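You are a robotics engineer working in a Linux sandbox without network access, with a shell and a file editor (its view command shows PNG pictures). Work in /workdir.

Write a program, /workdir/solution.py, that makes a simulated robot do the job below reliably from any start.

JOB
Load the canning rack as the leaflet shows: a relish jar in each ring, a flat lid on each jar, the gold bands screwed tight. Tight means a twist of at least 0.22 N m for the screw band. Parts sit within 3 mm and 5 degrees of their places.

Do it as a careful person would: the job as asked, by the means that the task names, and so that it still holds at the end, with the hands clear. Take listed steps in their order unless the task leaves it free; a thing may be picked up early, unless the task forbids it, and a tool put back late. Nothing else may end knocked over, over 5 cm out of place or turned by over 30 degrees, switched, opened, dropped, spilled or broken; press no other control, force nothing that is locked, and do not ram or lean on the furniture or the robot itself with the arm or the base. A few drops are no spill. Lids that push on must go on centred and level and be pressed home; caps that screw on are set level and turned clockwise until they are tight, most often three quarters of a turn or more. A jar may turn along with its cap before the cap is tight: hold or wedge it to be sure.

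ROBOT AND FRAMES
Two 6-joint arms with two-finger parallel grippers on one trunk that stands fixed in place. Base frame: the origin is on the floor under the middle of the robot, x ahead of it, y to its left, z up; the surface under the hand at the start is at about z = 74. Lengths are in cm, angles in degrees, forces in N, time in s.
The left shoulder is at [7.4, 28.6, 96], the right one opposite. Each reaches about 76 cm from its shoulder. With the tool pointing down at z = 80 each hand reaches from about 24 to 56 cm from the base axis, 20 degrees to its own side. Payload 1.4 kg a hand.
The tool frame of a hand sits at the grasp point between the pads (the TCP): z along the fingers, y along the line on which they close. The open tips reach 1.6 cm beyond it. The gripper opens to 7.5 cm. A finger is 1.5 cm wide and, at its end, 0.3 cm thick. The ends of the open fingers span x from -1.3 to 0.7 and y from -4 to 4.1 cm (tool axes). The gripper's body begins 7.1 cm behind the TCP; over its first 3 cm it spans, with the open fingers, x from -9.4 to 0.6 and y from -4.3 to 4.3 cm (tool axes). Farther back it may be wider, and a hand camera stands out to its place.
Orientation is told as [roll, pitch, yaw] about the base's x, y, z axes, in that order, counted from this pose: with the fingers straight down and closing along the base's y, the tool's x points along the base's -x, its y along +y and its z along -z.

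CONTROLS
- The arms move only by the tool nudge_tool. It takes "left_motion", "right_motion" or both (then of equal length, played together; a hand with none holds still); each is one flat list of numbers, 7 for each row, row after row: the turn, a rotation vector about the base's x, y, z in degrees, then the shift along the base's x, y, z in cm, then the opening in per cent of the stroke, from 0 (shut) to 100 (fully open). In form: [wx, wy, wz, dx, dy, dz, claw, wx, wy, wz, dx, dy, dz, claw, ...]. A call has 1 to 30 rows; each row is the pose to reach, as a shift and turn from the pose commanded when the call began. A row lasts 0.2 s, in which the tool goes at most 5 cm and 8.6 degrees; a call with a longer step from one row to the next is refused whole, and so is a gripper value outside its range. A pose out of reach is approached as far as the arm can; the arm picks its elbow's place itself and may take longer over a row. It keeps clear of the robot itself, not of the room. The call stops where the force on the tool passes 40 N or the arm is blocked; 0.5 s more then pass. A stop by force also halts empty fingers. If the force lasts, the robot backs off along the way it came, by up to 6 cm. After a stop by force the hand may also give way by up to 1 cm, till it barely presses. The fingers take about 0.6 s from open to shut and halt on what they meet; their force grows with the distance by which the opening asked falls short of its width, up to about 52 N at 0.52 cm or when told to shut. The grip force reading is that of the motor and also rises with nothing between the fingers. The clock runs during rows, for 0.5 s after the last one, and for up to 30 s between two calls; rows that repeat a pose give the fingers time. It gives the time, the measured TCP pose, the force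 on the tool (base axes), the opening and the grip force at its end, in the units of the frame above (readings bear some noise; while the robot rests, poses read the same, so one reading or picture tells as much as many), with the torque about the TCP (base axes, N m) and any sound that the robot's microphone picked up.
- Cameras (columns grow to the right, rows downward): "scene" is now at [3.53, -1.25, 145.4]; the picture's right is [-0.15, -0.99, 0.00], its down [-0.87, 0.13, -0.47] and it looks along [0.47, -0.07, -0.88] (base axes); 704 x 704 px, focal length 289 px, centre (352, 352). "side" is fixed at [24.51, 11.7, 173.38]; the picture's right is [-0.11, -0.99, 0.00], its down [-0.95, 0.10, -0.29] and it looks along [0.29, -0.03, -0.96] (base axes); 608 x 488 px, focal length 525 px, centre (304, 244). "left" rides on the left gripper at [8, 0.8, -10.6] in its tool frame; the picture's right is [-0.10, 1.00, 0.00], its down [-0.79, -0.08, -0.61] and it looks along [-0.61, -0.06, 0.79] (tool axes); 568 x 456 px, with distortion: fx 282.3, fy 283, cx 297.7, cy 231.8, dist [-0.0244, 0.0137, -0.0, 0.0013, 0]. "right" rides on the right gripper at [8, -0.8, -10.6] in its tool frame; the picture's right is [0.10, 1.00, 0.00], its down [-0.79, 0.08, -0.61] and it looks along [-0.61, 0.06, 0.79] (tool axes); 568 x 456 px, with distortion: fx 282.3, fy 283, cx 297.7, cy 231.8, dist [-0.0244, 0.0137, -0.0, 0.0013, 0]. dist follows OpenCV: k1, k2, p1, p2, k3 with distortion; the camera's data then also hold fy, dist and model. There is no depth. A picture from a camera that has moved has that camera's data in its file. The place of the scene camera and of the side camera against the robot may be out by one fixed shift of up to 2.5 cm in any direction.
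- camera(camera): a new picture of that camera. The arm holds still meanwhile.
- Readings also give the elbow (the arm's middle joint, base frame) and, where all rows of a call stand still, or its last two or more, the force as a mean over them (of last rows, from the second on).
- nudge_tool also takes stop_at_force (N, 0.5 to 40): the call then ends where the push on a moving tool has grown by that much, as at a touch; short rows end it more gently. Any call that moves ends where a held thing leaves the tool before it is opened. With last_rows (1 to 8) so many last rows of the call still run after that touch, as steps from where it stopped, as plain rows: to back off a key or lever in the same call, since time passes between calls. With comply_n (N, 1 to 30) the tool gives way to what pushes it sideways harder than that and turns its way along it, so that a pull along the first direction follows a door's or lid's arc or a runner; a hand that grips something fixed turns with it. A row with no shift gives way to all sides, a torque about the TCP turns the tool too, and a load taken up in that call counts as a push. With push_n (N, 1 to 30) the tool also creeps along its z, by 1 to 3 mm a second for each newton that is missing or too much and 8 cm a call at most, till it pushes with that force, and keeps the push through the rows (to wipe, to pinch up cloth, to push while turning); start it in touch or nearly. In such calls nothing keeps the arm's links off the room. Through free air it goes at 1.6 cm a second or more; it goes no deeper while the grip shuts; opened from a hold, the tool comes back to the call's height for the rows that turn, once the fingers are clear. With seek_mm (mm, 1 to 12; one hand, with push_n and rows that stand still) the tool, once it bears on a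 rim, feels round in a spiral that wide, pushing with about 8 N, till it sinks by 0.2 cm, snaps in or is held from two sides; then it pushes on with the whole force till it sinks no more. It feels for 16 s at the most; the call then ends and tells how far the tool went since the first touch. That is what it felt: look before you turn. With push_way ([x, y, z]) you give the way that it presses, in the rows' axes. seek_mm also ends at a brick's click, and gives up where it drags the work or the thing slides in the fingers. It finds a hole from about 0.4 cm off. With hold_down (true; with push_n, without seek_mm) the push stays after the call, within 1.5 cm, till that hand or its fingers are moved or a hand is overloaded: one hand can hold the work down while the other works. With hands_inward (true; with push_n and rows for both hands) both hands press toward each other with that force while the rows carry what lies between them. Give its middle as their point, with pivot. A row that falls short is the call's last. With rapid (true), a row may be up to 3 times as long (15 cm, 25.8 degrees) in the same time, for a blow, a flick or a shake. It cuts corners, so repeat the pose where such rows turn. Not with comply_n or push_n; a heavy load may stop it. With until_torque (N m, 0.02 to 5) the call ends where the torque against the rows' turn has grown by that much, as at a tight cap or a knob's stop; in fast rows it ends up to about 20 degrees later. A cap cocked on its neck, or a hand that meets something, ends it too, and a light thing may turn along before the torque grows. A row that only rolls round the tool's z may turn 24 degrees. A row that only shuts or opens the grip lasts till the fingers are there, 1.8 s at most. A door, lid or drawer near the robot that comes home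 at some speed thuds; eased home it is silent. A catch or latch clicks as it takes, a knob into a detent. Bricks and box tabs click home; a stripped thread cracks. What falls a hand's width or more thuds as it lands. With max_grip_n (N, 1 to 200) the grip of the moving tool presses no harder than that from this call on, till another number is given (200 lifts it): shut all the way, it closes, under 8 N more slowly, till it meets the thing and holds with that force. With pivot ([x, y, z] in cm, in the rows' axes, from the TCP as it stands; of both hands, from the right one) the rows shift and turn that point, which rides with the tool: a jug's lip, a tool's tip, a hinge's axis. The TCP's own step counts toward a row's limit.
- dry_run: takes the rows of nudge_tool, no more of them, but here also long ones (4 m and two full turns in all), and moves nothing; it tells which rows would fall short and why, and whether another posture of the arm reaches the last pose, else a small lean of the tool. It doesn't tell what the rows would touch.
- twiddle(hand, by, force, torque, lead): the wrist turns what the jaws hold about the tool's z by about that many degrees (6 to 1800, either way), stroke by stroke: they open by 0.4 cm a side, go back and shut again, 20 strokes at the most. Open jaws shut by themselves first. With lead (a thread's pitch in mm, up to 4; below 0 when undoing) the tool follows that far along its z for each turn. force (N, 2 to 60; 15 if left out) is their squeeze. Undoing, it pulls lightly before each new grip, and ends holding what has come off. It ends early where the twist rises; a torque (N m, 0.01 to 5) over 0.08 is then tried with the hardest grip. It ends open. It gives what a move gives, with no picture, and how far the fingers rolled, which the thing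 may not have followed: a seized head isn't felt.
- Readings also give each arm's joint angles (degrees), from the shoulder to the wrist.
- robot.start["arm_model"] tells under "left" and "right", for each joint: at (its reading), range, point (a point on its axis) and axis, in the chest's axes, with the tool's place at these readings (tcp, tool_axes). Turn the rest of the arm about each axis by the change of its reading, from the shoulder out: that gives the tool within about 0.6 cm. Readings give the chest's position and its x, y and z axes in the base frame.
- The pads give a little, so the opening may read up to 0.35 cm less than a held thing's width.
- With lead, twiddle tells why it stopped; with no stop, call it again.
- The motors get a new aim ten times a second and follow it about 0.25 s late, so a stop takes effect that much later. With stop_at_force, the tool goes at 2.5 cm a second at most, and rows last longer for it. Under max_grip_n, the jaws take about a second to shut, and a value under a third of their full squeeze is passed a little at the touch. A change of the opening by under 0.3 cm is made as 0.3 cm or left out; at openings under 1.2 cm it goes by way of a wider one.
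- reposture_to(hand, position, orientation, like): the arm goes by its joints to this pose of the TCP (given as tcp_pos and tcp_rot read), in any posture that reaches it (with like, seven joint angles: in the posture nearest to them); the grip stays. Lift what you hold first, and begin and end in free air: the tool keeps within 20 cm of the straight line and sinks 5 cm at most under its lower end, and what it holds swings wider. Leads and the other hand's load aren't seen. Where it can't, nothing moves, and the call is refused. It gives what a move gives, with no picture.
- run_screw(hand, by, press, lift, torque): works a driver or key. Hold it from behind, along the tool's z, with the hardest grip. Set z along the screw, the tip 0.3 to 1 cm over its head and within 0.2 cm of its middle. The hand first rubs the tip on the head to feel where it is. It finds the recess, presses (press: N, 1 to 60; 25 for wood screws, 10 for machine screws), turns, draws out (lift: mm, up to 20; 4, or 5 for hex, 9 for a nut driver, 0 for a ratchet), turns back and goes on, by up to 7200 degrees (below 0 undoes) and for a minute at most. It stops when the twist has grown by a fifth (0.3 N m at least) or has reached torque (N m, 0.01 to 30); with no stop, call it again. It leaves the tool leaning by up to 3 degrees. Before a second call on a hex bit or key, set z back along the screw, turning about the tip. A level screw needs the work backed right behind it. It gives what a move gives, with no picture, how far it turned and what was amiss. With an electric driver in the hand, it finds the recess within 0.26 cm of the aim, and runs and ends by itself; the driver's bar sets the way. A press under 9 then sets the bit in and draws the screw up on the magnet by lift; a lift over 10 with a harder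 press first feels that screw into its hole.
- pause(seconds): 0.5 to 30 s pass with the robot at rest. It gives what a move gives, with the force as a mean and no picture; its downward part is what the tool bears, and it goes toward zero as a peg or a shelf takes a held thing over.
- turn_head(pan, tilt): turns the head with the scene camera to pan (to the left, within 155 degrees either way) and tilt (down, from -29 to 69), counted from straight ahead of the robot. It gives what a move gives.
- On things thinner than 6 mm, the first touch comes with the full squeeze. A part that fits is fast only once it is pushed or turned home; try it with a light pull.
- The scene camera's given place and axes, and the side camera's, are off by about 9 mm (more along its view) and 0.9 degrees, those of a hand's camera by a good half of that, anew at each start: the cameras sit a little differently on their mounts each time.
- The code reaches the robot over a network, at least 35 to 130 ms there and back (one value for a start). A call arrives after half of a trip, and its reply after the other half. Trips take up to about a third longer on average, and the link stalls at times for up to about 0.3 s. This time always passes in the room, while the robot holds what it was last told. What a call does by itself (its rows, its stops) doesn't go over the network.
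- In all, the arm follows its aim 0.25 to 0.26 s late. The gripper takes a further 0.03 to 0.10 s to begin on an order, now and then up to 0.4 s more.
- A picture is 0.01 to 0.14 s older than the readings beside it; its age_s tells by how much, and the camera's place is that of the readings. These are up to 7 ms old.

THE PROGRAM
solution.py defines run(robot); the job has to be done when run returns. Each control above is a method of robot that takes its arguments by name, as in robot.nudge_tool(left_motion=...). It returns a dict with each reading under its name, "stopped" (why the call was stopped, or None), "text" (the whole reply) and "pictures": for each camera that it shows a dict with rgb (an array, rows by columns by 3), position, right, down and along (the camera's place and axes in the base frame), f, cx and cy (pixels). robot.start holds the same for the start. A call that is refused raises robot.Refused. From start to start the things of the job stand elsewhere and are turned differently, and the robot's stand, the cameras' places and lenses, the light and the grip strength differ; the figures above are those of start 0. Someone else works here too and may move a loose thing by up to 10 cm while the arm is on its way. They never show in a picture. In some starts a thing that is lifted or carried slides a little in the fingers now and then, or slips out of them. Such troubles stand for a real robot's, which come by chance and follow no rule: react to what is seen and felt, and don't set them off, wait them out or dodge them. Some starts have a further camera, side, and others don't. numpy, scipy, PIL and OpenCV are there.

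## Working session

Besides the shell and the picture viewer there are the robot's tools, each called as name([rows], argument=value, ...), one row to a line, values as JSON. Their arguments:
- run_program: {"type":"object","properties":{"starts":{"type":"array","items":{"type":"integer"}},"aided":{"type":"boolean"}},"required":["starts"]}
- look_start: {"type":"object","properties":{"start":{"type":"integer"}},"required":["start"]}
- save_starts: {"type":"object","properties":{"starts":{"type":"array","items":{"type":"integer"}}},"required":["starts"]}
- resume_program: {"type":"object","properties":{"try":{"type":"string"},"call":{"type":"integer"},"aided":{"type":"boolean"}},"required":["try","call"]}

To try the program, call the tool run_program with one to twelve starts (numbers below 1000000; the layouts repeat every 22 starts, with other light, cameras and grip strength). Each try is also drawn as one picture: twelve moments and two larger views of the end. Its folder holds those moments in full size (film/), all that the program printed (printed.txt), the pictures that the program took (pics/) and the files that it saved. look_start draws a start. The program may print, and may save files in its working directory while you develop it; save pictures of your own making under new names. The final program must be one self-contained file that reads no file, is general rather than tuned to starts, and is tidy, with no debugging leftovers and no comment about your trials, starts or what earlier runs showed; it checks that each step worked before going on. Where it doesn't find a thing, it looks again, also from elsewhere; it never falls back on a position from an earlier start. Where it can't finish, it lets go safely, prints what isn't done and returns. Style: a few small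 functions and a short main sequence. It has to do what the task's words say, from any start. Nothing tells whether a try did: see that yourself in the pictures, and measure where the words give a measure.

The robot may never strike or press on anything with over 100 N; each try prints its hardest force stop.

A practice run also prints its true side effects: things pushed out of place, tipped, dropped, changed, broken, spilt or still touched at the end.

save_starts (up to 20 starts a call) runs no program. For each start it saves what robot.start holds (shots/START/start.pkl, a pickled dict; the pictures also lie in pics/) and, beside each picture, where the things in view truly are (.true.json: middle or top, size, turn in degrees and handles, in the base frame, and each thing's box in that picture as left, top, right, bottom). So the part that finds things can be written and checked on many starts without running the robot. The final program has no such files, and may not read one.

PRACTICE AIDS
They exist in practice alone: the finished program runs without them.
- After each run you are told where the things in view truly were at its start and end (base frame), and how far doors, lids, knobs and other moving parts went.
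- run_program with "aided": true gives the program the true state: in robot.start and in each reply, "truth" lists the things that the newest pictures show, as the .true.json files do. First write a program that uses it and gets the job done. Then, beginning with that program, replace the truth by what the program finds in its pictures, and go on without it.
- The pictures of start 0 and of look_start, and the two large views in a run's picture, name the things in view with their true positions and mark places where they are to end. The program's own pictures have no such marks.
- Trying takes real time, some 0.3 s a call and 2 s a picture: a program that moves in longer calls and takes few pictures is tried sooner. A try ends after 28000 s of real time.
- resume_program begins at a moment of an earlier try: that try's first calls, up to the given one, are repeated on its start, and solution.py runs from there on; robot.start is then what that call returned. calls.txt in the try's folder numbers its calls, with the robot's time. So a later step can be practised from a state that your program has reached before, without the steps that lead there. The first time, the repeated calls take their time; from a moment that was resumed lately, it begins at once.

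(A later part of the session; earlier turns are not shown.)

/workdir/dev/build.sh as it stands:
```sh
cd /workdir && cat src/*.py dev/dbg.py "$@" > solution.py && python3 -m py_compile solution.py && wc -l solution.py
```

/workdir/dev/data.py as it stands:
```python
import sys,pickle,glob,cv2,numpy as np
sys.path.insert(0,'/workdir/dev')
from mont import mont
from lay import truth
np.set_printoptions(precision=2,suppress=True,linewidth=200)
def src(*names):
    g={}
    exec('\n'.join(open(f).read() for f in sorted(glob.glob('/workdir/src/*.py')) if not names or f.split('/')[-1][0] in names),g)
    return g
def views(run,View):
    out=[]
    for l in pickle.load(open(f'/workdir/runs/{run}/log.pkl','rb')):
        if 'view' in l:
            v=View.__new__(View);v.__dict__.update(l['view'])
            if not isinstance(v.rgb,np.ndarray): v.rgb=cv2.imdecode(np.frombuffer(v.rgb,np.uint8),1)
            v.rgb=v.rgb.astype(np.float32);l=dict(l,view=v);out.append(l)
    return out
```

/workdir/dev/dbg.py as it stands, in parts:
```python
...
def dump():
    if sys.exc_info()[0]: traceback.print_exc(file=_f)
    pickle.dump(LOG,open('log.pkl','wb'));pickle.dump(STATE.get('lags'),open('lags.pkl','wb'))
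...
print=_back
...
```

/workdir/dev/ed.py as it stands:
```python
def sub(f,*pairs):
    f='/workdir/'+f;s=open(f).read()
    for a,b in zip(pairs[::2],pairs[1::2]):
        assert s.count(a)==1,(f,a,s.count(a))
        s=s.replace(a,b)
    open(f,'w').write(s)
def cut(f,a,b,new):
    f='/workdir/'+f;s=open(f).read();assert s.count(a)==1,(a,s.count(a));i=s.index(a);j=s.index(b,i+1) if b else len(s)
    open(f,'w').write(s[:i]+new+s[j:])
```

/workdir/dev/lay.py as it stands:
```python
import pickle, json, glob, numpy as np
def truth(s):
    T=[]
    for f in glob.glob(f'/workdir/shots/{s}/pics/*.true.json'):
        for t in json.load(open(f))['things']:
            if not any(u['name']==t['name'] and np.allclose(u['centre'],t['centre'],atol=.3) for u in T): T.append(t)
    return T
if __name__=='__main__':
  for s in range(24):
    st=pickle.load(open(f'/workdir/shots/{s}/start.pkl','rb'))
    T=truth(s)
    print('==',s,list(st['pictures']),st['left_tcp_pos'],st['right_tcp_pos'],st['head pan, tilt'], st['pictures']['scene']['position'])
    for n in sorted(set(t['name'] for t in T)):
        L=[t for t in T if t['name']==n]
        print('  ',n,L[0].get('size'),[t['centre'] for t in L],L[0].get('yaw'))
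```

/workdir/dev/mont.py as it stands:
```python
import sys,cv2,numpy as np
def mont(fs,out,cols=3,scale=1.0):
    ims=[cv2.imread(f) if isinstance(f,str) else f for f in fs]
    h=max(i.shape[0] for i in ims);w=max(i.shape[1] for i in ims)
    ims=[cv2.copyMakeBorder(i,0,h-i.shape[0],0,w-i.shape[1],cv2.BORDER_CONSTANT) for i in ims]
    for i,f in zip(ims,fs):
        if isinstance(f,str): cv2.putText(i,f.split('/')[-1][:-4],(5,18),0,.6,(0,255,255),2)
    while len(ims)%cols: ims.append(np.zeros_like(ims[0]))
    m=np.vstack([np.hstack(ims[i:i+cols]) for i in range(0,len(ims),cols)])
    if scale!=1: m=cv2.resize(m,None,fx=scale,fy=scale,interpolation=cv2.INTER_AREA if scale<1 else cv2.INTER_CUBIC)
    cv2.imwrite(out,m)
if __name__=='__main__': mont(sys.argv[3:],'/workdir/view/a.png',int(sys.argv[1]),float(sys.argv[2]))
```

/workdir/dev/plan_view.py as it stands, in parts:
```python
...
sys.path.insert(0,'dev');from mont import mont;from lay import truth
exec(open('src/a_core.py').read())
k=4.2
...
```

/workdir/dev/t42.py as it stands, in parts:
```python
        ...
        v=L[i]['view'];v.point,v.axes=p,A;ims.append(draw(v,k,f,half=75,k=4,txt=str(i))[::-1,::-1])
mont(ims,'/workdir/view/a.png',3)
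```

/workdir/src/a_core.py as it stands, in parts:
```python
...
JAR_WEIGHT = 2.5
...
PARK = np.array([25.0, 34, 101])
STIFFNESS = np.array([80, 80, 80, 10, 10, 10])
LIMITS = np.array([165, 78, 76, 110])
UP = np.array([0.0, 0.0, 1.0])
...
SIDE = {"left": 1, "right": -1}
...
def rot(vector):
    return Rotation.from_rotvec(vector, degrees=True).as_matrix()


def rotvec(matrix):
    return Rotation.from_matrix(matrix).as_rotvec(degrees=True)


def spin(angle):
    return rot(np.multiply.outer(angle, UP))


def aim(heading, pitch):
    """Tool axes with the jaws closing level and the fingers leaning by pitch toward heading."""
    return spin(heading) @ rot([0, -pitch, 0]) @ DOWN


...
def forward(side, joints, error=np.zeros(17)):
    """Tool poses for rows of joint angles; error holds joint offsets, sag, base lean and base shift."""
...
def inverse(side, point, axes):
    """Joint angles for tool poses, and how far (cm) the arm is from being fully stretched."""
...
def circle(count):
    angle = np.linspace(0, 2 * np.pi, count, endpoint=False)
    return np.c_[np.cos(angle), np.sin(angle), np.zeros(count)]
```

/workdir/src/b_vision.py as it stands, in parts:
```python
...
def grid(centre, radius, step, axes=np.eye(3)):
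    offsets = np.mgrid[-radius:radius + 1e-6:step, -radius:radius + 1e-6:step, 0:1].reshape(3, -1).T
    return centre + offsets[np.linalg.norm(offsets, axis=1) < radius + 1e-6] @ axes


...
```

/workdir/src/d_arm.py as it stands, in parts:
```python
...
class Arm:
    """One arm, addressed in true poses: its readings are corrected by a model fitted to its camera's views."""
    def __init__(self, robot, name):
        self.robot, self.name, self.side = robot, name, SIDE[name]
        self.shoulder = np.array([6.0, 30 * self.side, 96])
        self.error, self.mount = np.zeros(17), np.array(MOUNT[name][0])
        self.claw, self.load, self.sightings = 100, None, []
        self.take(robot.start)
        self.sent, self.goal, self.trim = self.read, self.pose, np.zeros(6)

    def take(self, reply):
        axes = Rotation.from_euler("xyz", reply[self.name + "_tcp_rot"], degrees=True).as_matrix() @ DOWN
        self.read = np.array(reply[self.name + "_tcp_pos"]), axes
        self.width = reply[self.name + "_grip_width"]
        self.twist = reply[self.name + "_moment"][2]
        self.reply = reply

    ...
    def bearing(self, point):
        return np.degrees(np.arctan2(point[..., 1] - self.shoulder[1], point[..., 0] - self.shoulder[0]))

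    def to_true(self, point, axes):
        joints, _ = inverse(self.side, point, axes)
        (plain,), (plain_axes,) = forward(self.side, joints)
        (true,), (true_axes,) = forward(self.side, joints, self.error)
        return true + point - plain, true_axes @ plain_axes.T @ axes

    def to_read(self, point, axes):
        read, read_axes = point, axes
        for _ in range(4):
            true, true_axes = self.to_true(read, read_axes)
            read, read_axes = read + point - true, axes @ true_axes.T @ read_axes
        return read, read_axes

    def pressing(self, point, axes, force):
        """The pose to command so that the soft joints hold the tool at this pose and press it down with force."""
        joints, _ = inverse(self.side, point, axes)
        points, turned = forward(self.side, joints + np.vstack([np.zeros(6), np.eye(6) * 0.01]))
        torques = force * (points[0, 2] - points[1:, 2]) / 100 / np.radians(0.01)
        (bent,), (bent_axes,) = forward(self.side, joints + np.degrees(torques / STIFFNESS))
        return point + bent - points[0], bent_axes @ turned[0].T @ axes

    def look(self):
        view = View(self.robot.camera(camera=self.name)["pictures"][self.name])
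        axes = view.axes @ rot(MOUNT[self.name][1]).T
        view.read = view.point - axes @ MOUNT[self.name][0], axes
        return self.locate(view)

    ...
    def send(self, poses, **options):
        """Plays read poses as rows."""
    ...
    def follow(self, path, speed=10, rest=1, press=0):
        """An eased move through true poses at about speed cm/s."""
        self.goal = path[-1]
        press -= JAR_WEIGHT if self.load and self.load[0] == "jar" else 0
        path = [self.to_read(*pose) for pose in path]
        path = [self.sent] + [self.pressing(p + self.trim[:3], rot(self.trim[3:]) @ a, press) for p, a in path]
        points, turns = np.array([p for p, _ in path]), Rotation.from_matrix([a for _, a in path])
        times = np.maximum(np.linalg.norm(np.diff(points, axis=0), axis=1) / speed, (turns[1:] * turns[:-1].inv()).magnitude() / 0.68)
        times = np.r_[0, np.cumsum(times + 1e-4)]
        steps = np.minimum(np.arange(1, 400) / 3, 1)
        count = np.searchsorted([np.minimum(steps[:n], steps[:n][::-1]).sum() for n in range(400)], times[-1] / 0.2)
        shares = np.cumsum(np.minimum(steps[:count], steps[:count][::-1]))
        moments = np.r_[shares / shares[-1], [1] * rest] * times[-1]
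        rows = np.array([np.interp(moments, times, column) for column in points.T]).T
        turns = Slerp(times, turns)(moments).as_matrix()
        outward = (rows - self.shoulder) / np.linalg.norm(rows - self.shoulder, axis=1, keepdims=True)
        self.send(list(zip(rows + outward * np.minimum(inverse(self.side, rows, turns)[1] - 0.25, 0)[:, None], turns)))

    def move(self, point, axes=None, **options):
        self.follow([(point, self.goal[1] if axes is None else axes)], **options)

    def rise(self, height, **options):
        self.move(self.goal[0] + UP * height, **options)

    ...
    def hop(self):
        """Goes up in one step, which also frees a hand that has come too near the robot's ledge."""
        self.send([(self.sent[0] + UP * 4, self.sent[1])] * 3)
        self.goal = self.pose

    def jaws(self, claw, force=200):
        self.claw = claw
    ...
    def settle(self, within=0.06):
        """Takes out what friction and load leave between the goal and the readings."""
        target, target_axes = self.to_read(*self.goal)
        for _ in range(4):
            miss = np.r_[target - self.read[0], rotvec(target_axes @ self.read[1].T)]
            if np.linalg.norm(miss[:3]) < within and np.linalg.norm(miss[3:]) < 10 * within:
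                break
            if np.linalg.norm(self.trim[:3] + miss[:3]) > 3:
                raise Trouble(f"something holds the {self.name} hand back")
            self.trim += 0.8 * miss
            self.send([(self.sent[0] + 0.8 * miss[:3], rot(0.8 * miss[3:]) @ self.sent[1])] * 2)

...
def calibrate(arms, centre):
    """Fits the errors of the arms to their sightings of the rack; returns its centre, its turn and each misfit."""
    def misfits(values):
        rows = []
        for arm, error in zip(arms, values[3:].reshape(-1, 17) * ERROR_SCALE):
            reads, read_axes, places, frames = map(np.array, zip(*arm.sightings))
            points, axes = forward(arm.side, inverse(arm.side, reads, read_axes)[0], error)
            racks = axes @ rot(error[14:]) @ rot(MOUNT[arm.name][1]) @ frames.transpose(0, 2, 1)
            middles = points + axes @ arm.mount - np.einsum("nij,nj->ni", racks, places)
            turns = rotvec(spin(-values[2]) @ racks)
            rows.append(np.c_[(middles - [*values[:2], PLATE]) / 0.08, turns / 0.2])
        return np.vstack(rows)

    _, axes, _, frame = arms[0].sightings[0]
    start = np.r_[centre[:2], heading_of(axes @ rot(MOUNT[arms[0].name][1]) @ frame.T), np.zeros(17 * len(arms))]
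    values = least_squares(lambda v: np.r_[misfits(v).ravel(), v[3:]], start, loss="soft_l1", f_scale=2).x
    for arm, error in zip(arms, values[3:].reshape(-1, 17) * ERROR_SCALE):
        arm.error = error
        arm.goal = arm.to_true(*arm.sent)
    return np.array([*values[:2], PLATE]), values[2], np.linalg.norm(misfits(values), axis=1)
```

```bash
cd /workdir; cat > dev/t48.py <<'E'
from data import *
import matplotlib; matplotlib.use('Agg'); import matplotlib.pyplot as plt
fig,ax=plt.subplots(6,6,figsize=(20,14))
k=0
for s in (44,45,47):
    R=pickle.load(open(f'/workdir/runs/033_start{s}/R.pkl','rb'))
    for name in('left','right'):
        r=[x for x in R if x[0]==name]
        c=np.array([x[2] for x in r]);q=np.array([x[3] for x in r]);tags=[x[1] for x in r]
        for j in range(6):
            ax[k,j].plot(c[:,j]-c[0,j],'.-',ms=3,lw=.5);ax[k,j].plot(q[:,j]-c[0,j],'.-',ms=3,lw=.5);ax[k,j].grid()
        k+=1
plt.tight_layout();plt.savefig('/workdir/view/a.png',dpi=80)
print(r[0][4],r[0][3])
E
cd dev; python3 t48.py 2>&1 | tail -3
```

```text
    import matplotlib; matplotlib.use('Agg'); import matplotlib.pyplot as plt
    ^^^^^^^^^^^^^^^^^
ModuleNotFoundError: No module named 'matplotlib'
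```

```bash
cd /workdir; cat > dev/plot.py <<'E'
import numpy as np,cv2
def plot(series,w=420,h=240,title='',xs=None):
    im=np.full((h,w,3),255,np.uint8);lo=min(np.nanmin(s) for s in series);hi=max(np.nanmax(s) for s in series);hi=max(hi,lo+1e-6)
    Y=lambda v:(h-10-(v-lo)/(hi-lo)*(h-25))
    st=10**np.floor(np.log10((hi-lo)/2))
    for g in np.arange(np.ceil(lo/st)*st,hi,st): cv2.line(im,(0,int(Y(g))),(w,int(Y(g))),(215,215,215) if abs(g)>1e-9 else (120,120,120),1)
    for s,c in zip(series,[(255,0,0),(0,0,255),(0,150,0),(0,150,200),(200,0,200),(0,0,0)]):
        x=np.linspace(5,w-5,len(s)) if xs is None else 5+(xs-xs.min())/np.ptp(xs)*(w-10)
        P=np.c_[x,Y(np.array(s))].astype(np.int32)
        if xs is None: cv2.polylines(im,[P],False,c,1)
        for p in P: cv2.circle(im,tuple(p),1,c,-1)
    cv2.putText(im,f'{title} [{lo:.2f},{hi:.2f}]',(3,12),0,.4,(0,0,0),1);cv2.rectangle(im,(0,0),(w-1,h-1),(0,0,0),1);return im
E
cat > dev/t48.py <<'E'
from data import *
from plot import plot
ims=[]
for s in (44,45):
    R=pickle.load(open(f'/workdir/runs/033_start{s}/R.pkl','rb'))
    for name in('left','right')[:1+(s==44)]:
        r=[x for x in R if x[0]==name]
        c=np.array([x[2] for x in r]);q=np.array([x[3] for x in r]);tags=[x[1] for x in r]
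        for j in range(6): ims.append(plot([c[:,j]-c[0,j],q[:,j]-c[0,j]],w=560,h=200,title=f'{s} {name} j{j}'))
mont(ims,'/workdir/view/a.png',3)
print(r[0][4],r[0][3])
E
cd dev; python3 t48.py 2>&1 | tail -3
```

```text
[20.7 23.8  0.  89.1 47.1 90.   0.8] [-20.68  23.85  88.99  47.16   0.07   0.73]
```

View /workdir/view/a.png

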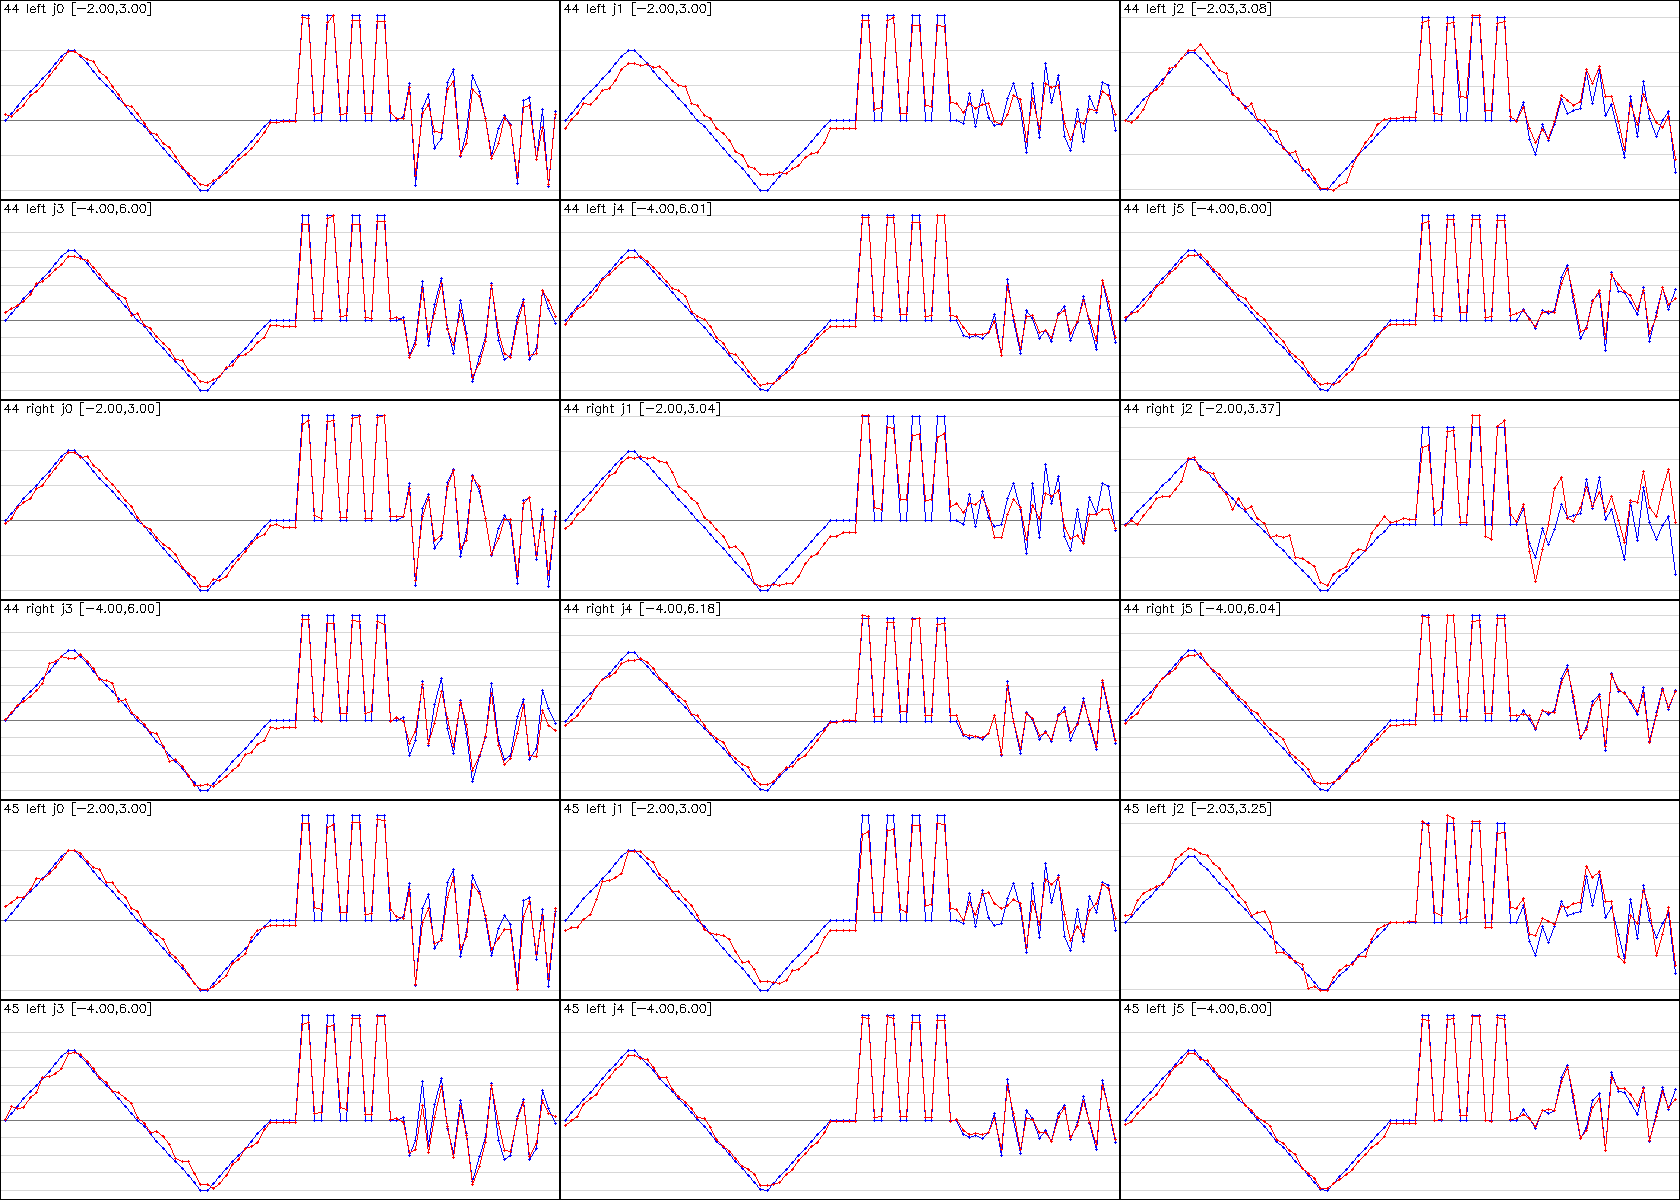

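```bash
cd /workdir; cat > dev/t48.py <<'E'
from data import *
for s in (44,45,47):
    R=pickle.load(open(f'/workdir/runs/033_start{s}/R.pkl','rb'))
    for name in('left','right'):
        r=[x for x in R if x[0]==name]
        c=np.array([x[2] for x in r]);q=np.array([x[3] for x in r]);tags=np.array([x[1] for x in r])
        dq=np.diff(q,axis=0,prepend=q[:1]);e=c-q;print(s,name,c[0])
        for tag in('ramp','rand','fast'):
            m=np.array([t.startswith(tag) for t in tags]);o=tag
            for j in range(6):
                up=m&(dq[:,j]>.08);dn=m&(dq[:,j]<-.08)
                o+=f' | {e[up,j].mean():5.2f}~{e[up,j].std():.2f} {e[dn,j].mean():5.2f}~{e[dn,j].std():.2f}'
            print(o)
r=[x for x in pickle.load(open(f'/workdir/runs/033_start45/R.pkl','rb')) if x[0]=='right']
for x in r[:45]: print(x[1],x[2]-r[0][2],x[2]-x[3],np.array(x[6]))
E
cd dev; python3 t48.py 2>&1
```

```text
44 left [-21.08  24.14  88.75  47.11   0.37   1.01]
ramp |  0.13~0.07 -0.12~0.06 |  0.30~0.10 -0.34~0.09 | -0.00~0.23 -0.11~0.15 |  0.16~0.26 -0.22~0.17 |  0.21~0.17 -0.27~0.12 |  0.23~0.10 -0.26~0.11
rand |  0.26~0.14 -0.08~0.17 |  0.38~0.09 -0.25~0.21 |  0.05~0.18 -0.30~0.19 |  0.28~0.16 -0.19~0.27 |  0.15~0.17 -0.29~0.13 |  0.12~0.18 -0.27~0.22
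fast |  0.16~0.05 -0.17~0.02 |  0.23~0.07 -0.35~0.11 |  0.09~0.10 -0.33~0.22 |  0.42~0.15 -0.13~0.05 |  0.16~0.15 -0.28~0.04 |  0.33~0.10 -0.27~0.11
44 right [25.05 44.44 62.97 32.7   3.18  3.8 ]
ramp |  0.11~0.07 -0.13~0.07 |  0.32~0.15 -0.35~0.15 | -0.05~0.30 -0.07~0.24 |  0.21~0.34 -0.00~0.23 |  0.18~0.19 -0.22~0.12 |  0.18~0.14 -0.23~0.13
rand |  0.12~0.10 -0.16~0.10 |  0.52~0.20 -0.19~0.23 | -0.39~0.62 -0.27~0.58 |  0.37~0.50 -0.08~0.51 |  0.09~0.13 -0.18~0.13 |  0.16~0.10 -0.12~0.12
fast |  0.16~0.07 -0.08~0.03 |  0.36~0.25 -0.49~0.11 |  0.10~0.35 -0.10~0.28 |  0.37~0.07 -0.22~0.19 |  0.12~0.21 -0.39~0.11 |  0.12~0.13 -0.31~0.06
45 left [-21.08  24.14  88.75  47.11   0.37   1.01]
ramp | -0.00~0.15 -0.11~0.08 |  0.38~0.17 -0.18~0.13 | -0.16~0.10 -0.14~0.24 |  0.26~0.24 -0.23~0.25 |  0.37~0.11 -0.19~0.13 |  0.35~0.14 -0.18~0.13
rand |  0.24~0.16 -0.09~0.13 |  0.17~0.35 -0.31~0.20 | -0.02~0.26 -0.19~0.47 |  0.40~0.40 -0.08~0.39 |  0.24~0.13 -0.21~0.12 |  0.24~0.14 -0.17~0.18
fast |  0.24~0.08 -0.25~0.07 |  0.38~0.12 -0.32~0.08 | -0.01~0.21 -0.18~0.22 |  0.37~0.23 -0.35~0.25 |  0.23~0.12 -0.10~0.12 |  0.18~0.07 -0.05~0.14
45 right [25.05 44.44 62.97 32.7   3.18  3.8 ]
ramp |  0.15~0.05 -0.13~0.11 |  0.37~0.14 -0.14~0.14 | -0.22~0.25 -0.25~0.37 |  0.23~0.22  0.03~0.27 |  0.18~0.13 -0.11~0.13 |  0.25~0.17 -0.29~0.12
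rand |  0.27~0.15 -0.20~0.09 |  0.56~0.23 -0.31~0.10 | -0.28~0.35 -0.22~0.39 |  0.24~0.24 -0.13~0.26 |  0.16~0.21 -0.20~0.22 |  0.20~0.17 -0.19~0.14
fast |  0.19~0.10 -0.03~0.05 |  0.55~0.21 -0.34~0.22 | -0.09~0.31 -0.15~0.46 |  0.31~0.32 -0.46~0.33 |  0.19~0.16 -0.30~0.09 |  0.21~0.13 -0.28~0.06
47 left [-21.08  24.14  88.75  47.11   0.37   1.01]
ramp |  0.08~0.05 -0.18~0.07 |  0.22~0.18 -0.50~0.13 |  0.09~0.21  0.07~0.31 |  0.15~0.16 -0.24~0.21 |  0.34~0.16 -0.14~0.15 |  0.20~0.10 -0.22~0.14
rand |  0.01~0.18 -0.22~0.15 |  0.14~0.17 -0.33~0.30 |  0.22~0.54  0.00~0.30 |  0.19~0.36 -0.19~0.32 |  0.35~0.11 -0.18~0.15 |  0.22~0.17 -0.16~0.25
fast |  0.26~0.13 -0.06~0.12 |  0.24~0.26 -0.38~0.13 |  0.28~0.47 -0.26~0.22 |  0.16~0.29 -0.42~0.19 |  0.33~0.09 -0.27~0.14 |  0.10~0.14 -0.47~0.24
47 right [25.05 44.44 62.97 32.7   3.18  3.8 ]
ramp |  0.11~0.07 -0.10~0.06 |  0.26~0.14 -0.42~0.16 | -0.14~0.31 -0.04~0.33 |  0.13~0.35 -0.21~0.21 |  0.23~0.20 -0.27~0.14 |  0.33~0.12 -0.16~0.11
rand |  0.15~0.14 -0.22~0.18 |  0.43~0.32 -0.25~0.29 | -0.30~0.37 -0.14~0.57 |  0.32~0.45 -0.29~0.39 |  0.28~0.23 -0.19~0.15 |  0.25~0.19 -0.13~0.13
fast |  0.14~0.03 -0.19~0.13 |  0.46~0.25 -0.60~0.41 |  0.07~0.19  0.28~0.66 |  0.25~0.11 -0.62~0.52 |  0.20~0.15 -0.25~0.14 |  0.36~0.04 -0.35~0.11
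ramp [0. 0. 0. 0. 0. 0.] [ 0.08  0.68 -1.    0.64  0.22  0.41] [-2.5 -1.1  0.7]
ramp [0.2 0.2 0.2 0.4 0.4 0.4] [ 0.13  0.39 -0.15  0.45  0.28  0.6 ] [1.7 0.7 2. ]
ramp [0.4 0.4 0.4 0.8 0.8 0.8] [ 0.06  0.32 -0.26  0.41  0.46  0.23] [-0.6  0.3  0.1]
ramp [0.6 0.6 0.6 1.2 1.2 1.2] [ 0.1   0.48 -0.26  0.38  0.17  0.16] [-3.9 -1.   0. ]
ramp [0.8 0.8 0.8 1.6 1.6 1.6] [ 0.15  0.18  0.11 -0.01  0.28  0.37] [3.6 0.6 1.3]
ramp [1. 1. 1. 2. 2. 2.] [0.19 0.22 0.09 0.11 0.11 0.28] [-1.7 -2.1 -0.1]
ramp [1.2 1.2 1.2 2.4 2.4 2.4] [0.2  0.2  0.43 0.24 0.16 0.41] [0.8 0.6 0.5]
ramp [1.4 1.4 1.4 2.8 2.8 2.8] [ 0.22  0.27  0.26 -0.13  0.14  0.37] [3.9 1.5 1.9]
ramp [1.6 1.6 1.6 3.2 3.2 3.2] [ 0.38  0.42 -0.1   0.21 -0.    0.26] [-1.4 -0.4  0. ]
ramp [1.8 1.8 1.8 3.6 3.6 3.6] [ 0.13  0.51 -0.26  0.13  0.2   0.12] [-2.4 -1.8 -0.5]
ramp [2. 2. 2. 4. 4. 4.] [ 0.21  0.61 -0.03  0.24  0.29  0.27] [-0.5  0.4  0.6]
ramp [2. 2. 2. 4. 4. 4.] [ 0.2   0.6  -0.01  0.23  0.3   0.27] [-0.2 -1.   1. ]
ramp [1.8 1.8 1.8 3.6 3.6 3.6] [ 0.17  0.33 -0.13 -0.2  -0.2  -0.28] [-3.  -2.8 -0.8]
ramp [1.6 1.6 1.6 3.2 3.2 3.2] [-0.03  0.24 -0.32 -0.36 -0.27 -0.39] [3.6 1.2 0. ]
ramp [1.4 1.4 1.4 2.8 2.8 2.8] [-0.02  0.02 -0.19 -0.3  -0.3  -0.48] [-1.1  0.  -0.9]
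ramp [1.2 1.2 1.2 2.4 2.4 2.4] [-0.27 -0.21 -0.27 -0.11 -0.12 -0.45] [-5.6 -2.4 -0.9]
ramp [1. 1. 1. 2. 2. 2.] [-0.31 -0.34 -0.42 -0.27 -0.09 -0.3 ] [ 1.  -0.1  1.2]
ramp [0.8 0.8 0.8 1.6 1.6 1.6] [-0.18 -0.19 -0.16 -0.14 -0.27 -0.38] [ 3.4  0.6 -1.5]
ramp [0.6 0.6 0.6 1.2 1.2 1.2] [-0.11 -0.23 -0.18 -0.11 -0.1  -0.14] [3.  1.7 0.5]
ramp [0.4 0.4 0.4 0.8 0.8 0.8] [-0.08 -0.36 -0.02 -0.4  -0.16 -0.13] [2.5 0.7 0.9]
ramp [0.2 0.2 0.2 0.4 0.4 0.4] [-0.14 -0.35 -0.16 -0.14 -0.14 -0.35] [1.7 0.2 0.3]
ramp [0. 0. 0. 0. 0. 0.] [-0.21 -0.18 -0.47  0.26  0.11 -0.16] [ 2.3  1.1 -0.4]
ramp [-0.2 -0.2 -0.2 -0.4 -0.4 -0.4] [-0.13 -0.42 -0.59 -0.07 -0.13 -0.24] [ 0.5  0.2 -0.9]
ramp [-0.4 -0.4 -0.4 -0.8 -0.8 -0.8] [-0.31 -0.25 -0.27  0.38  0.14 -0.11] [4.9 1.8 0.9]
ramp [-0.6 -0.6 -0.6 -1.2 -1.2 -1.2] [-0.29 -0.21 -0.67  0.35  0.   -0.28] [ 0.   0.1 -0.3]
ramp [-0.8 -0.8 -0.8 -1.6 -1.6 -1.6] [-0.16 -0.13 -0.86 -0.04 -0.16 -0.39] [ 0.  -0.1 -1.6]
ramp [-1. -1. -1. -2. -2. -2.] [-0.24 -0.01 -0.76  0.27  0.12 -0.17] [1.6 1.8 0.6]
ramp [-1.2 -1.2 -1.2 -2.4 -2.4 -2.4] [-0.11 -0.13 -0.63  0.16 -0.18 -0.21] [2.1 1.4 1.1]
ramp [-1.4 -1.4 -1.4 -2.8 -2.8 -2.8] [-0.14 -0.21 -0.79  0.22 -0.13 -0.43] [ 1.6  1.1 -0.2]
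ramp [-1.6 -1.6 -1.6 -3.2 -3.2 -3.2] [-0.02 -0.11 -0.86 -0.02 -0.26 -0.13] [-0.2  0.2 -0.3]
ramp [-1.8 -1.8 -1.8 -3.6 -3.6 -3.6] [-0.12 -0.07 -0.75  0.33 -0.12 -0.37] [1.8 0.2 0.2]
ramp [-2. -2. -2. -4. -4. -4.] [-0.06 -0.09 -0.33  0.03 -0.04 -0.4 ] [1.1 0.8 0.1]
ramp [-2. -2. -2. -4. -4. -4.] [-0.06 -0.09 -0.33  0.03 -0.04 -0.4 ] [ 0.8  0.5 -1. ]
ramp [-1.8 -1.8 -1.8 -3.6 -3.6 -3.6] [ 0.02  0.15 -0.13  0.18  0.2  -0.06] [-4.4 -1.2 -0.8]
ramp [-1.6 -1.6 -1.6 -3.2 -3.2 -3.2] [0.13 0.26 0.01 0.34 0.25 0.2 ] [-0.3 -0.4  0.4]
ramp [-1.4 -1.4 -1.4 -2.8 -2.8 -2.8] [ 0.16  0.3  -0.26  0.57  0.08  0.22] [-4.  -2.4 -0.2]
ramp [-1.2 -1.2 -1.2 -2.4 -2.4 -2.4] [ 0.1   0.51 -0.32  0.52  0.27  0.31] [-0.7 -0.3  1. ]
ramp [-1. -1. -1. -2. -2. -2.] [ 0.19  0.53 -0.09  0.25  0.12  0.41] [-1.9 -1.2 -0.1]
ramp [-0.8 -0.8 -0.8 -1.6 -1.6 -1.6] [0.14 0.46 0.08 0.05 0.28 0.1 ] [-1.3 -0.8 -1.4]
ramp [-0.6 -0.6 -0.6 -1.2 -1.2 -1.2] [ 0.19  0.52 -0.44  0.4   0.11  0.15] [-5.3 -3.3 -1. ]
ramp [-0.4 -0.4 -0.4 -0.8 -0.8 -0.8] [ 0.18  0.61 -0.22  0.46  0.2   0.39] [-0.5 -0.3  0.2]
ramp [-0.2 -0.2 -0.2 -0.4 -0.4 -0.4] [ 0.18  0.26  0.43 -0.26  0.13  0.14] [3.3 1.7 1.1]
ramp [ 0.  0.  0.  0. -0. -0.] [0.16 0.28 0.01 0.43 0.24 0.37] [0.8 0.1 0.8]
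wait [0. 0. 0. 0. 0. 0.] [0.16 0.21 0.17 0.24 0.25 0.37] [0.8 0.1 1.2]
wait [0. 0. 0. 0. 0. 0.] [0.15 0.23 0.1  0.28 0.25 0.38] [1.2 0.  1.3]
```

```bash
cd /workdir; cat > dev/t48.py <<'E'
from data import *
globals().update(src())
r=[x for x in pickle.load(open(f'/workdir/runs/033_start45/R.pkl','rb')) if x[0]=='right']
c=np.array([x[2] for x in r]);q=np.array([x[3] for x in r]);J=np.array([x[4] for x in r])[:,[0,1,3,4,5,6]]
print(J[0],q[0]);J=J*[-1,1,1,1,1,1] if J[0,0]*q[0,0]<0 else J
print((J-q).std(0),(J+q).std(0))
pc,ac=forward(-1,c);pq,aq=forward(-1,q)
for i in range(45): print(c[i]-q[i],J[i]-q[i]-np.round(J[0]-q[0]), spin(-25)@(pc[i]-pq[i]), rotvec(ac[i]@aq[i].T)@spin(25))
E
cd dev; python3 t48.py 2>&1; tail -5 /workdir/runs/033_start45/calls.txt | cut -c1-400
```

```text
[25.  43.7 64.1 31.9 87.  -3.4] [24.97 43.76 63.97 32.06  2.96  3.38]
[0.04 0.05 0.08 0.07 4.87 4.78] [2.48 2.24 2.41 5.16 0.05 0.04]
[ 0.08  0.68 -1.    0.64  0.22  0.41] [ 0.03 -0.06  0.13 -0.16  0.04  0.22] [ 0.12  0.11 -0.14] [-0.1   0.29  0.54]
[ 0.13  0.39 -0.15  0.45  0.28  0.6 ] [-0.02  0.05 -0.02  0.05 -0.6  -0.2 ] [-0.14  0.17 -0.37] [-0.17  0.66  0.77]
[ 0.06  0.32 -0.26  0.41  0.46  0.23] [ 0.01 -0.01  0.06 -0.09 -1.12 -1.77] [-0.08  0.17 -0.22] [0.22 0.46 0.52]
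[ 0.1   0.48 -0.26  0.38  0.17  0.16] [-0.04  0.05 -0.03  0.09 -2.41 -2.74] [-0.08  0.14 -0.37] [0.03 0.6  0.33]
[ 0.15  0.18  0.11 -0.01  0.28  0.37] [ 0.    0.04 -0.07  0.09 -3.1  -3.13] [-0.06  0.2  -0.23] [0.   0.25 0.61]
[0.19 0.22 0.09 0.11 0.11 0.28] [ 0.04 -0.02 -0.08  0.01 -4.17 -4.01] [-0.11  0.2  -0.28] [-0.08  0.39  0.49]
[0.2  0.2  0.43 0.24 0.16 0.41] [-0.04 -0.04  0.16 -0.06 -4.82 -4.59] [-0.3   0.21 -0.5 ] [-0.13  0.83  0.63]
[ 0.22  0.27  0.26 -0.13  0.14  0.37] [ 0.07 -0.06  0.19 -0.13 -5.64 -5.42] [-0.1   0.23 -0.39] [-0.1   0.37  0.61]
[ 0.38  0.42 -0.1   0.21 -0.    0.26] [ 0.03  0.08 -0.07  0.01 -6.78 -6.54] [-0.1   0.35 -0.36] [-0.16  0.49  0.59]
[ 0.13  0.51 -0.26  0.13  0.2   0.12] [-0.02 -0.03  0.06 -0.07 -7.18 -7.57] [-0.01  0.18 -0.33] [0.09 0.36 0.35]
[ 0.21  0.61 -0.03  0.24  0.29  0.27] [-0.04  0.08 -0.   -0.06 -7.79 -8.13] [-0.18  0.26 -0.58] [0.08 0.79 0.59]
[ 0.2   0.6  -0.01  0.23  0.3   0.27] [-0.05  0.06  0.02 -0.06 -7.78 -8.12] [-0.18  0.25 -0.58] [0.08 0.79 0.59]
[ 0.17  0.33 -0.13 -0.2  -0.2  -0.28] [ 0.03 -0.01  0.1  -0.09 -7.88 -8.27] [ 0.08  0.14 -0.2 ] [-0.02  0.04 -0.16]
[-0.03  0.24 -0.32 -0.36 -0.27 -0.39] [ 0.02  0.    0.01 -0.06 -7.25 -7.69] [ 0.25 -0.07  0.03] [-0.   -0.4  -0.51]
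[-0.02  0.02 -0.19 -0.3  -0.3  -0.48] [ 0.03 -0.02  0.04 -0.   -6.58 -7.18] [ 0.2  -0.07  0.15] [ 0.03 -0.42 -0.59]
[-0.27 -0.21 -0.27 -0.11 -0.12 -0.45] [ 0.08 -0.05  0.06 -0.01 -5.3  -6.25] [ 0.19 -0.26  0.38] [ 0.17 -0.54 -0.72]
[-0.31 -0.34 -0.42 -0.27 -0.09 -0.3 ] [ 0.04  0.02  0.01 -0.06 -4.57 -5.2 ] [ 0.33 -0.3   0.63] [ 0.12 -1.   -0.61]
[-0.18 -0.19 -0.16 -0.14 -0.27 -0.38] [ 0.07 -0.03  0.07 -0.03 -4.05 -4.48] [ 0.15 -0.23  0.31] [ 0.01 -0.46 -0.65]
[-0.11 -0.23 -0.18 -0.11 -0.1  -0.14] [ 0.04  0.03 -0.05  0.09 -3.08 -3.34] [ 0.14 -0.13  0.36] [ 0.01 -0.51 -0.29]
[-0.08 -0.36 -0.02 -0.4  -0.16 -0.13] [-0.03 -0.    0.11 -0.   -2.34 -2.43] [ 0.19 -0.12  0.44] [-0.04 -0.78 -0.29]
[-0.14 -0.35 -0.16 -0.14 -0.14 -0.35] [ 0.01  0.01  0.07 -0.04 -1.42 -2.05] [ 0.14 -0.15  0.47] [ 0.11 -0.62 -0.5 ]
[-0.21 -0.18 -0.47  0.26  0.11 -0.16] [ 0.04  0.08 -0.05 -0.03 -0.17 -0.96] [ 0.11 -0.17  0.43] [ 0.19 -0.38 -0.27]
[-0.13 -0.42 -0.59 -0.07 -0.13 -0.24] [ 0.02 -0.06  0.04 -0.07  0.29 -0.23] [ 0.29 -0.16  0.81] [ 0.05 -1.07 -0.4 ]
[-0.31 -0.25 -0.27  0.38  0.14 -0.11] [-0.06  0.02 -0.04  0.08  1.46  0.7 ] [-0.02 -0.27  0.34] [ 0.18 -0.14 -0.3 ]
[-0.29 -0.21 -0.67  0.35  0.   -0.28] [ 0.06 -0.05  0.06  0.06  2.03  1.22] [ 0.14 -0.27  0.57] [ 0.19 -0.52 -0.5 ]
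[-0.16 -0.13 -0.86 -0.04 -0.16 -0.39] [-0.01  0.04 -0.03 -0.03  2.56  1.81] [ 0.34 -0.19  0.7 ] [ 0.14 -1.01 -0.56]
[-0.24 -0.01 -0.76  0.27  0.12 -0.17] [ 0.01  0.06 -0.04  0.08  3.84  3.03] [ 0.18 -0.2   0.46] [ 0.2  -0.5  -0.28]
[-0.11 -0.13 -0.63  0.16 -0.18 -0.21] [ 0.04  0.03 -0.   -0.04  4.14  3.79] [ 0.18 -0.15  0.52] [ 0.01 -0.6  -0.39]
[-0.14 -0.21 -0.79  0.22 -0.13 -0.43] [ 0.01 -0.05  0.03 -0.08  4.99  4.17] [ 0.21 -0.16  0.7 ] [ 0.19 -0.79 -0.54]
[-0.02 -0.11 -0.86 -0.02 -0.26 -0.13] [ 0.04  0.05 -0.03 -0.02  5.56  5.57] [ 0.31 -0.09  0.71] [-0.11 -0.99 -0.29]
[-0.12 -0.07 -0.75  0.33 -0.12 -0.37] [ 0.03 -0.01  0.08 -0.06  6.6   5.83] [ 0.14 -0.14  0.51] [ 0.17 -0.5  -0.47]
[-0.06 -0.09 -0.33  0.03 -0.04 -0.4 ] [-0.01 -0.03  0.1  -0.07  7.48  6.6 ] [ 0.1  -0.04  0.31] [ 0.26 -0.41 -0.35]
[-0.06 -0.09 -0.33  0.03 -0.04 -0.4 ] [-0.01 -0.03  0.1  -0.07  7.48  6.6 ] [ 0.1  -0.04  0.31] [ 0.26 -0.41 -0.35]
[ 0.02  0.15 -0.13  0.18  0.2  -0.06] [-0.02  0.01 -0.1   0.09  7.22  6.45] [-0.02  0.09 -0.11] [0.19 0.2  0.13]
[0.13 0.26 0.01 0.34 0.25 0.2 ] [ 0.08  0.02  0.04 -0.06  6.67  6.2 ] [-0.12  0.2  -0.35] [0.05 0.61 0.45]
[ 0.16  0.3  -0.26  0.57  0.08  0.22] [ 0.01 -0.04  0.07 -0.13  5.4   5.43] [-0.11  0.18 -0.26] [-0.09  0.61  0.37]
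[ 0.1   0.51 -0.32  0.52  0.27  0.31] [-0.05 -0.03  0.01 -0.08  4.99  4.81] [-0.07  0.16 -0.41] [-0.01  0.7   0.51]
[ 0.19  0.53 -0.09  0.25  0.12  0.41] [ 0.04 -0.    0.04 -0.05  3.94  4.32] [-0.07  0.2  -0.53] [-0.19  0.69  0.57]
[0.14 0.46 0.08 0.05 0.28 0.1 ] [-0.   -0.07  0.11 -0.05  3.4   2.81] [-0.06  0.22 -0.53] [0.14 0.59 0.41]
[ 0.19  0.52 -0.44  0.4   0.11  0.15] [-0.06 -0.02  0.09 -0.1   2.23  2.05] [ 0.    0.21 -0.31] [-0.01  0.47  0.37]
[ 0.18  0.61 -0.22  0.46  0.2   0.39] [ 0.03 -0.02  0.01 -0.03  1.62  1.8 ] [-0.12  0.21 -0.56] [-0.1   0.85  0.6 ]
[ 0.18  0.26  0.43 -0.26  0.13  0.14] [ 0.03  0.03  0.06 -0.06  0.65  0.44] [-0.09  0.21 -0.48] [0.01 0.43 0.37]
[0.16 0.28 0.01 0.43 0.24 0.37] [ 0.01  0.05 -0.06  0.13  0.06  0.18] [-0.18  0.21 -0.37] [-0.06  0.7   0.6 ]
[0.16 0.21 0.17 0.24 0.25 0.37] [ 0.01 -0.03  0.1  -0.05  0.07  0.18] [-0.17  0.2  -0.36] [-0.05  0.6   0.6 ]
[0.15 0.23 0.1  0.28 0.25 0.38] [ 0.   -0.01  0.03 -0.01  0.07  0.18] [-0.16  0.2  -0.35] [-0.05  0.6   0.6 ]
178 220.1 s nudge_tool
179 221.1 s nudge_tool
180 222.1 s nudge_tool
181 223.1 s nudge_tool
182 226.9 s nudge_tool
```

```bash
cd /workdir/dev; cat ed.py; python3 - <<'E'
from ed import *
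sub('src/a_core.py','LIMITS = np','FRICTION = np.array([0.12, 0.32, 0.1, 0.2, 0.2, 0.22])\nLIMITS = np')
sub('src/d_arm.py','''        self.take(robot.start)
        self.sent, self.goal, self.trim = self.read, self.pose, np.zeros(6)
''','''        self.take(robot.start)
        self.begin()

    def begin(self):
        """Starts afresh from where the hand is."""
        self.sent, self.aimed, self.goal = self.read, self.read, self.pose
        self.trim, self.drag, self.press = np.zeros(6), np.zeros(6), 0
''')
cut('src/d_arm.py','    def pressing(self','    def look(self','''    def lead(self, point, axes):
        """The pose to command so that the soft, rubbing joints get to this read pose and press down as asked."""
        joints, before = inverse(self.side, point, axes)[0], inverse(self.side, *self.aimed)[0]
        self.aimed, self.drag = (point, axes), np.clip(self.drag + (joints - before) / EPS, -1, 1)
        points, turned = forward(self.side, joints + np.vstack([np.zeros(6), np.eye(6) * 0.01]))
        torques = self.press * (points[0, 2] - points[1:, 2]) / 100 / np.radians(0.01)
        (bent,), (bent_axes,) = forward(self.side, joints + np.degrees(torques / STIFFNESS) + FRICTION * self.drag)
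        return point + bent - points[0], bent_axes @ turned[0].T @ axes

''')
sub('src/d_arm.py','''                self.sent, self.goal, self.trim = self.read, self.pose, np.zeros(6)
                raise''','''                self.begin()
                raise''')
sub('src/d_arm.py','''        self.goal = path[-1]
        press -= JAR_WEIGHT if self.load and self.load[0] == "jar" else 0
        path = [self.to_read(*pose) for pose in path]
        path = [self.sent] + [self.pressing(p + self.trim[:3], rot(self.trim[3:]) @ a, press) for p, a in path]
''','''        self.goal, self.press = path[-1], press - (JAR_WEIGHT if self.load and self.load[0] == "jar" else 0)
        path = [self.aimed] + [(p + self.trim[:3], rot(self.trim[3:]) @ a) for p, a in itertools.starmap(self.to_read, path)]
''')
sub('src/d_arm.py','''        self.send(list(zip(rows + outward * np.minimum(inverse(self.side, rows, turns)[1] - 0.25, 0)[:, None], turns)))''',
'''        rows += outward * np.minimum(inverse(self.side, rows, turns)[1] - 0.25, 0)[:, None]
        self.send([self.lead(*pose) for pose in zip(rows, turns)])''')
sub('src/d_arm.py','''        self.goal = self.pose

    def jaws''','''        self.aimed, self.goal = self.sent, self.pose

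    def jaws''')
sub('src/d_arm.py','''            self.trim += 0.8 * miss
            self.send([(self.sent[0] + 0.8 * miss[:3], rot(0.8 * miss[3:]) @ self.sent[1])] * 2)''','''            self.trim += GAIN * miss
            self.send([self.lead(self.aimed[0] + GAIN * miss[:3], rot(GAIN * miss[3:]) @ self.aimed[1])] * 2)''')
sub('src/d_arm.py','arm.goal = arm.to_true(*arm.sent)','arm.goal = arm.to_true(*arm.aimed)')
sub('src/a_core.py','LIMITS = np','EPS, GAIN = 0.08, 0.8\nLIMITS = np')
E
cat > exp2.py <<'E'

def _run(robot):
    global FRICTION,GAIN,EPS
    arms=[Arm(robot,n) for n in SIDE];R=[];F=FRICTION.copy();rng=np.random.default_rng(int(robot.start['left_tcp_pos'][0]*100))
    for arm in arms: arm.move(PARK*[1,arm.side,1],aim(0,10),speed=18)
    def miss(arm,tag):
        R.append((tag,np.r_[(arm.read[0]-arm.goal[0])@spin(arm.bearing(arm.goal[0])),rotvec(arm.read[1]@arm.goal[1].T)]))
    for arm,pt,h,p in((arms[0],[45,15,87],-20,20),(arms[1],[56,-5,87],30,35)):
        for rep in range(3):
          for v,(f,GAIN,EPS,sp) in enumerate(((0,.8,.08,2),(1,.8,.08,2),(1,.5,.08,.8),(.7,.8,.04,4),(1,.6,.2,2))):
            FRICTION=F*f;arm.trim*=0;P=pt+rng.normal(0,1.5,3)*[1,1,0];a=aim(h+rng.normal(0,20),p)
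            arm.move(P+UP*5,a,speed=15);arm.move(P,speed=5,rest=2);miss(arm,(v,'arrive'))
            for i in range(4):
                m=np.r_[arm.goal[0]-arm.read[0],rotvec(arm.goal[1]@arm.read[1].T)];arm.trim+=GAIN*m
                arm.send([arm.lead(arm.aimed[0]+GAIN*m[:3],rot(GAIN*m[3:])@arm.aimed[1])]*2);miss(arm,(v,f's{i}'))
            arm.rise(-.5,speed=sp,rest=2);miss(arm,(v,'down1'));arm.rise(-.7,speed=sp,rest=2);miss(arm,(v,'down2'))
        arm.move(PARK*[1,arm.side,1],aim(0,10),speed=18)
    pickle.dump(R,open('R.pkl','wb'))
E
cd ..; sh dev/build.sh dev/exp2.py; python3 dev/lint.py
```

```text
def sub(f,*pairs):
    f='/workdir/'+f;s=open(f).read()
    for a,b in zip(pairs[::2],pairs[1::2]):
        assert s.count(a)==1,(f,a,s.count(a))
        s=s.replace(a,b)
    open(f,'w').write(s)
def cut(f,a,b,new):
    f='/workdir/'+f;s=open(f).read();assert s.count(a)==1,(a,s.count(a));i=s.index(a);j=s.index(b,i+1) if b else len(s)
    open(f,'w').write(s[:i]+new+s[j:])
1529 solution.py
unused ['run']
Arm unused []
Bench unused []
View unused []
Head unused []
long [523, 886]
```

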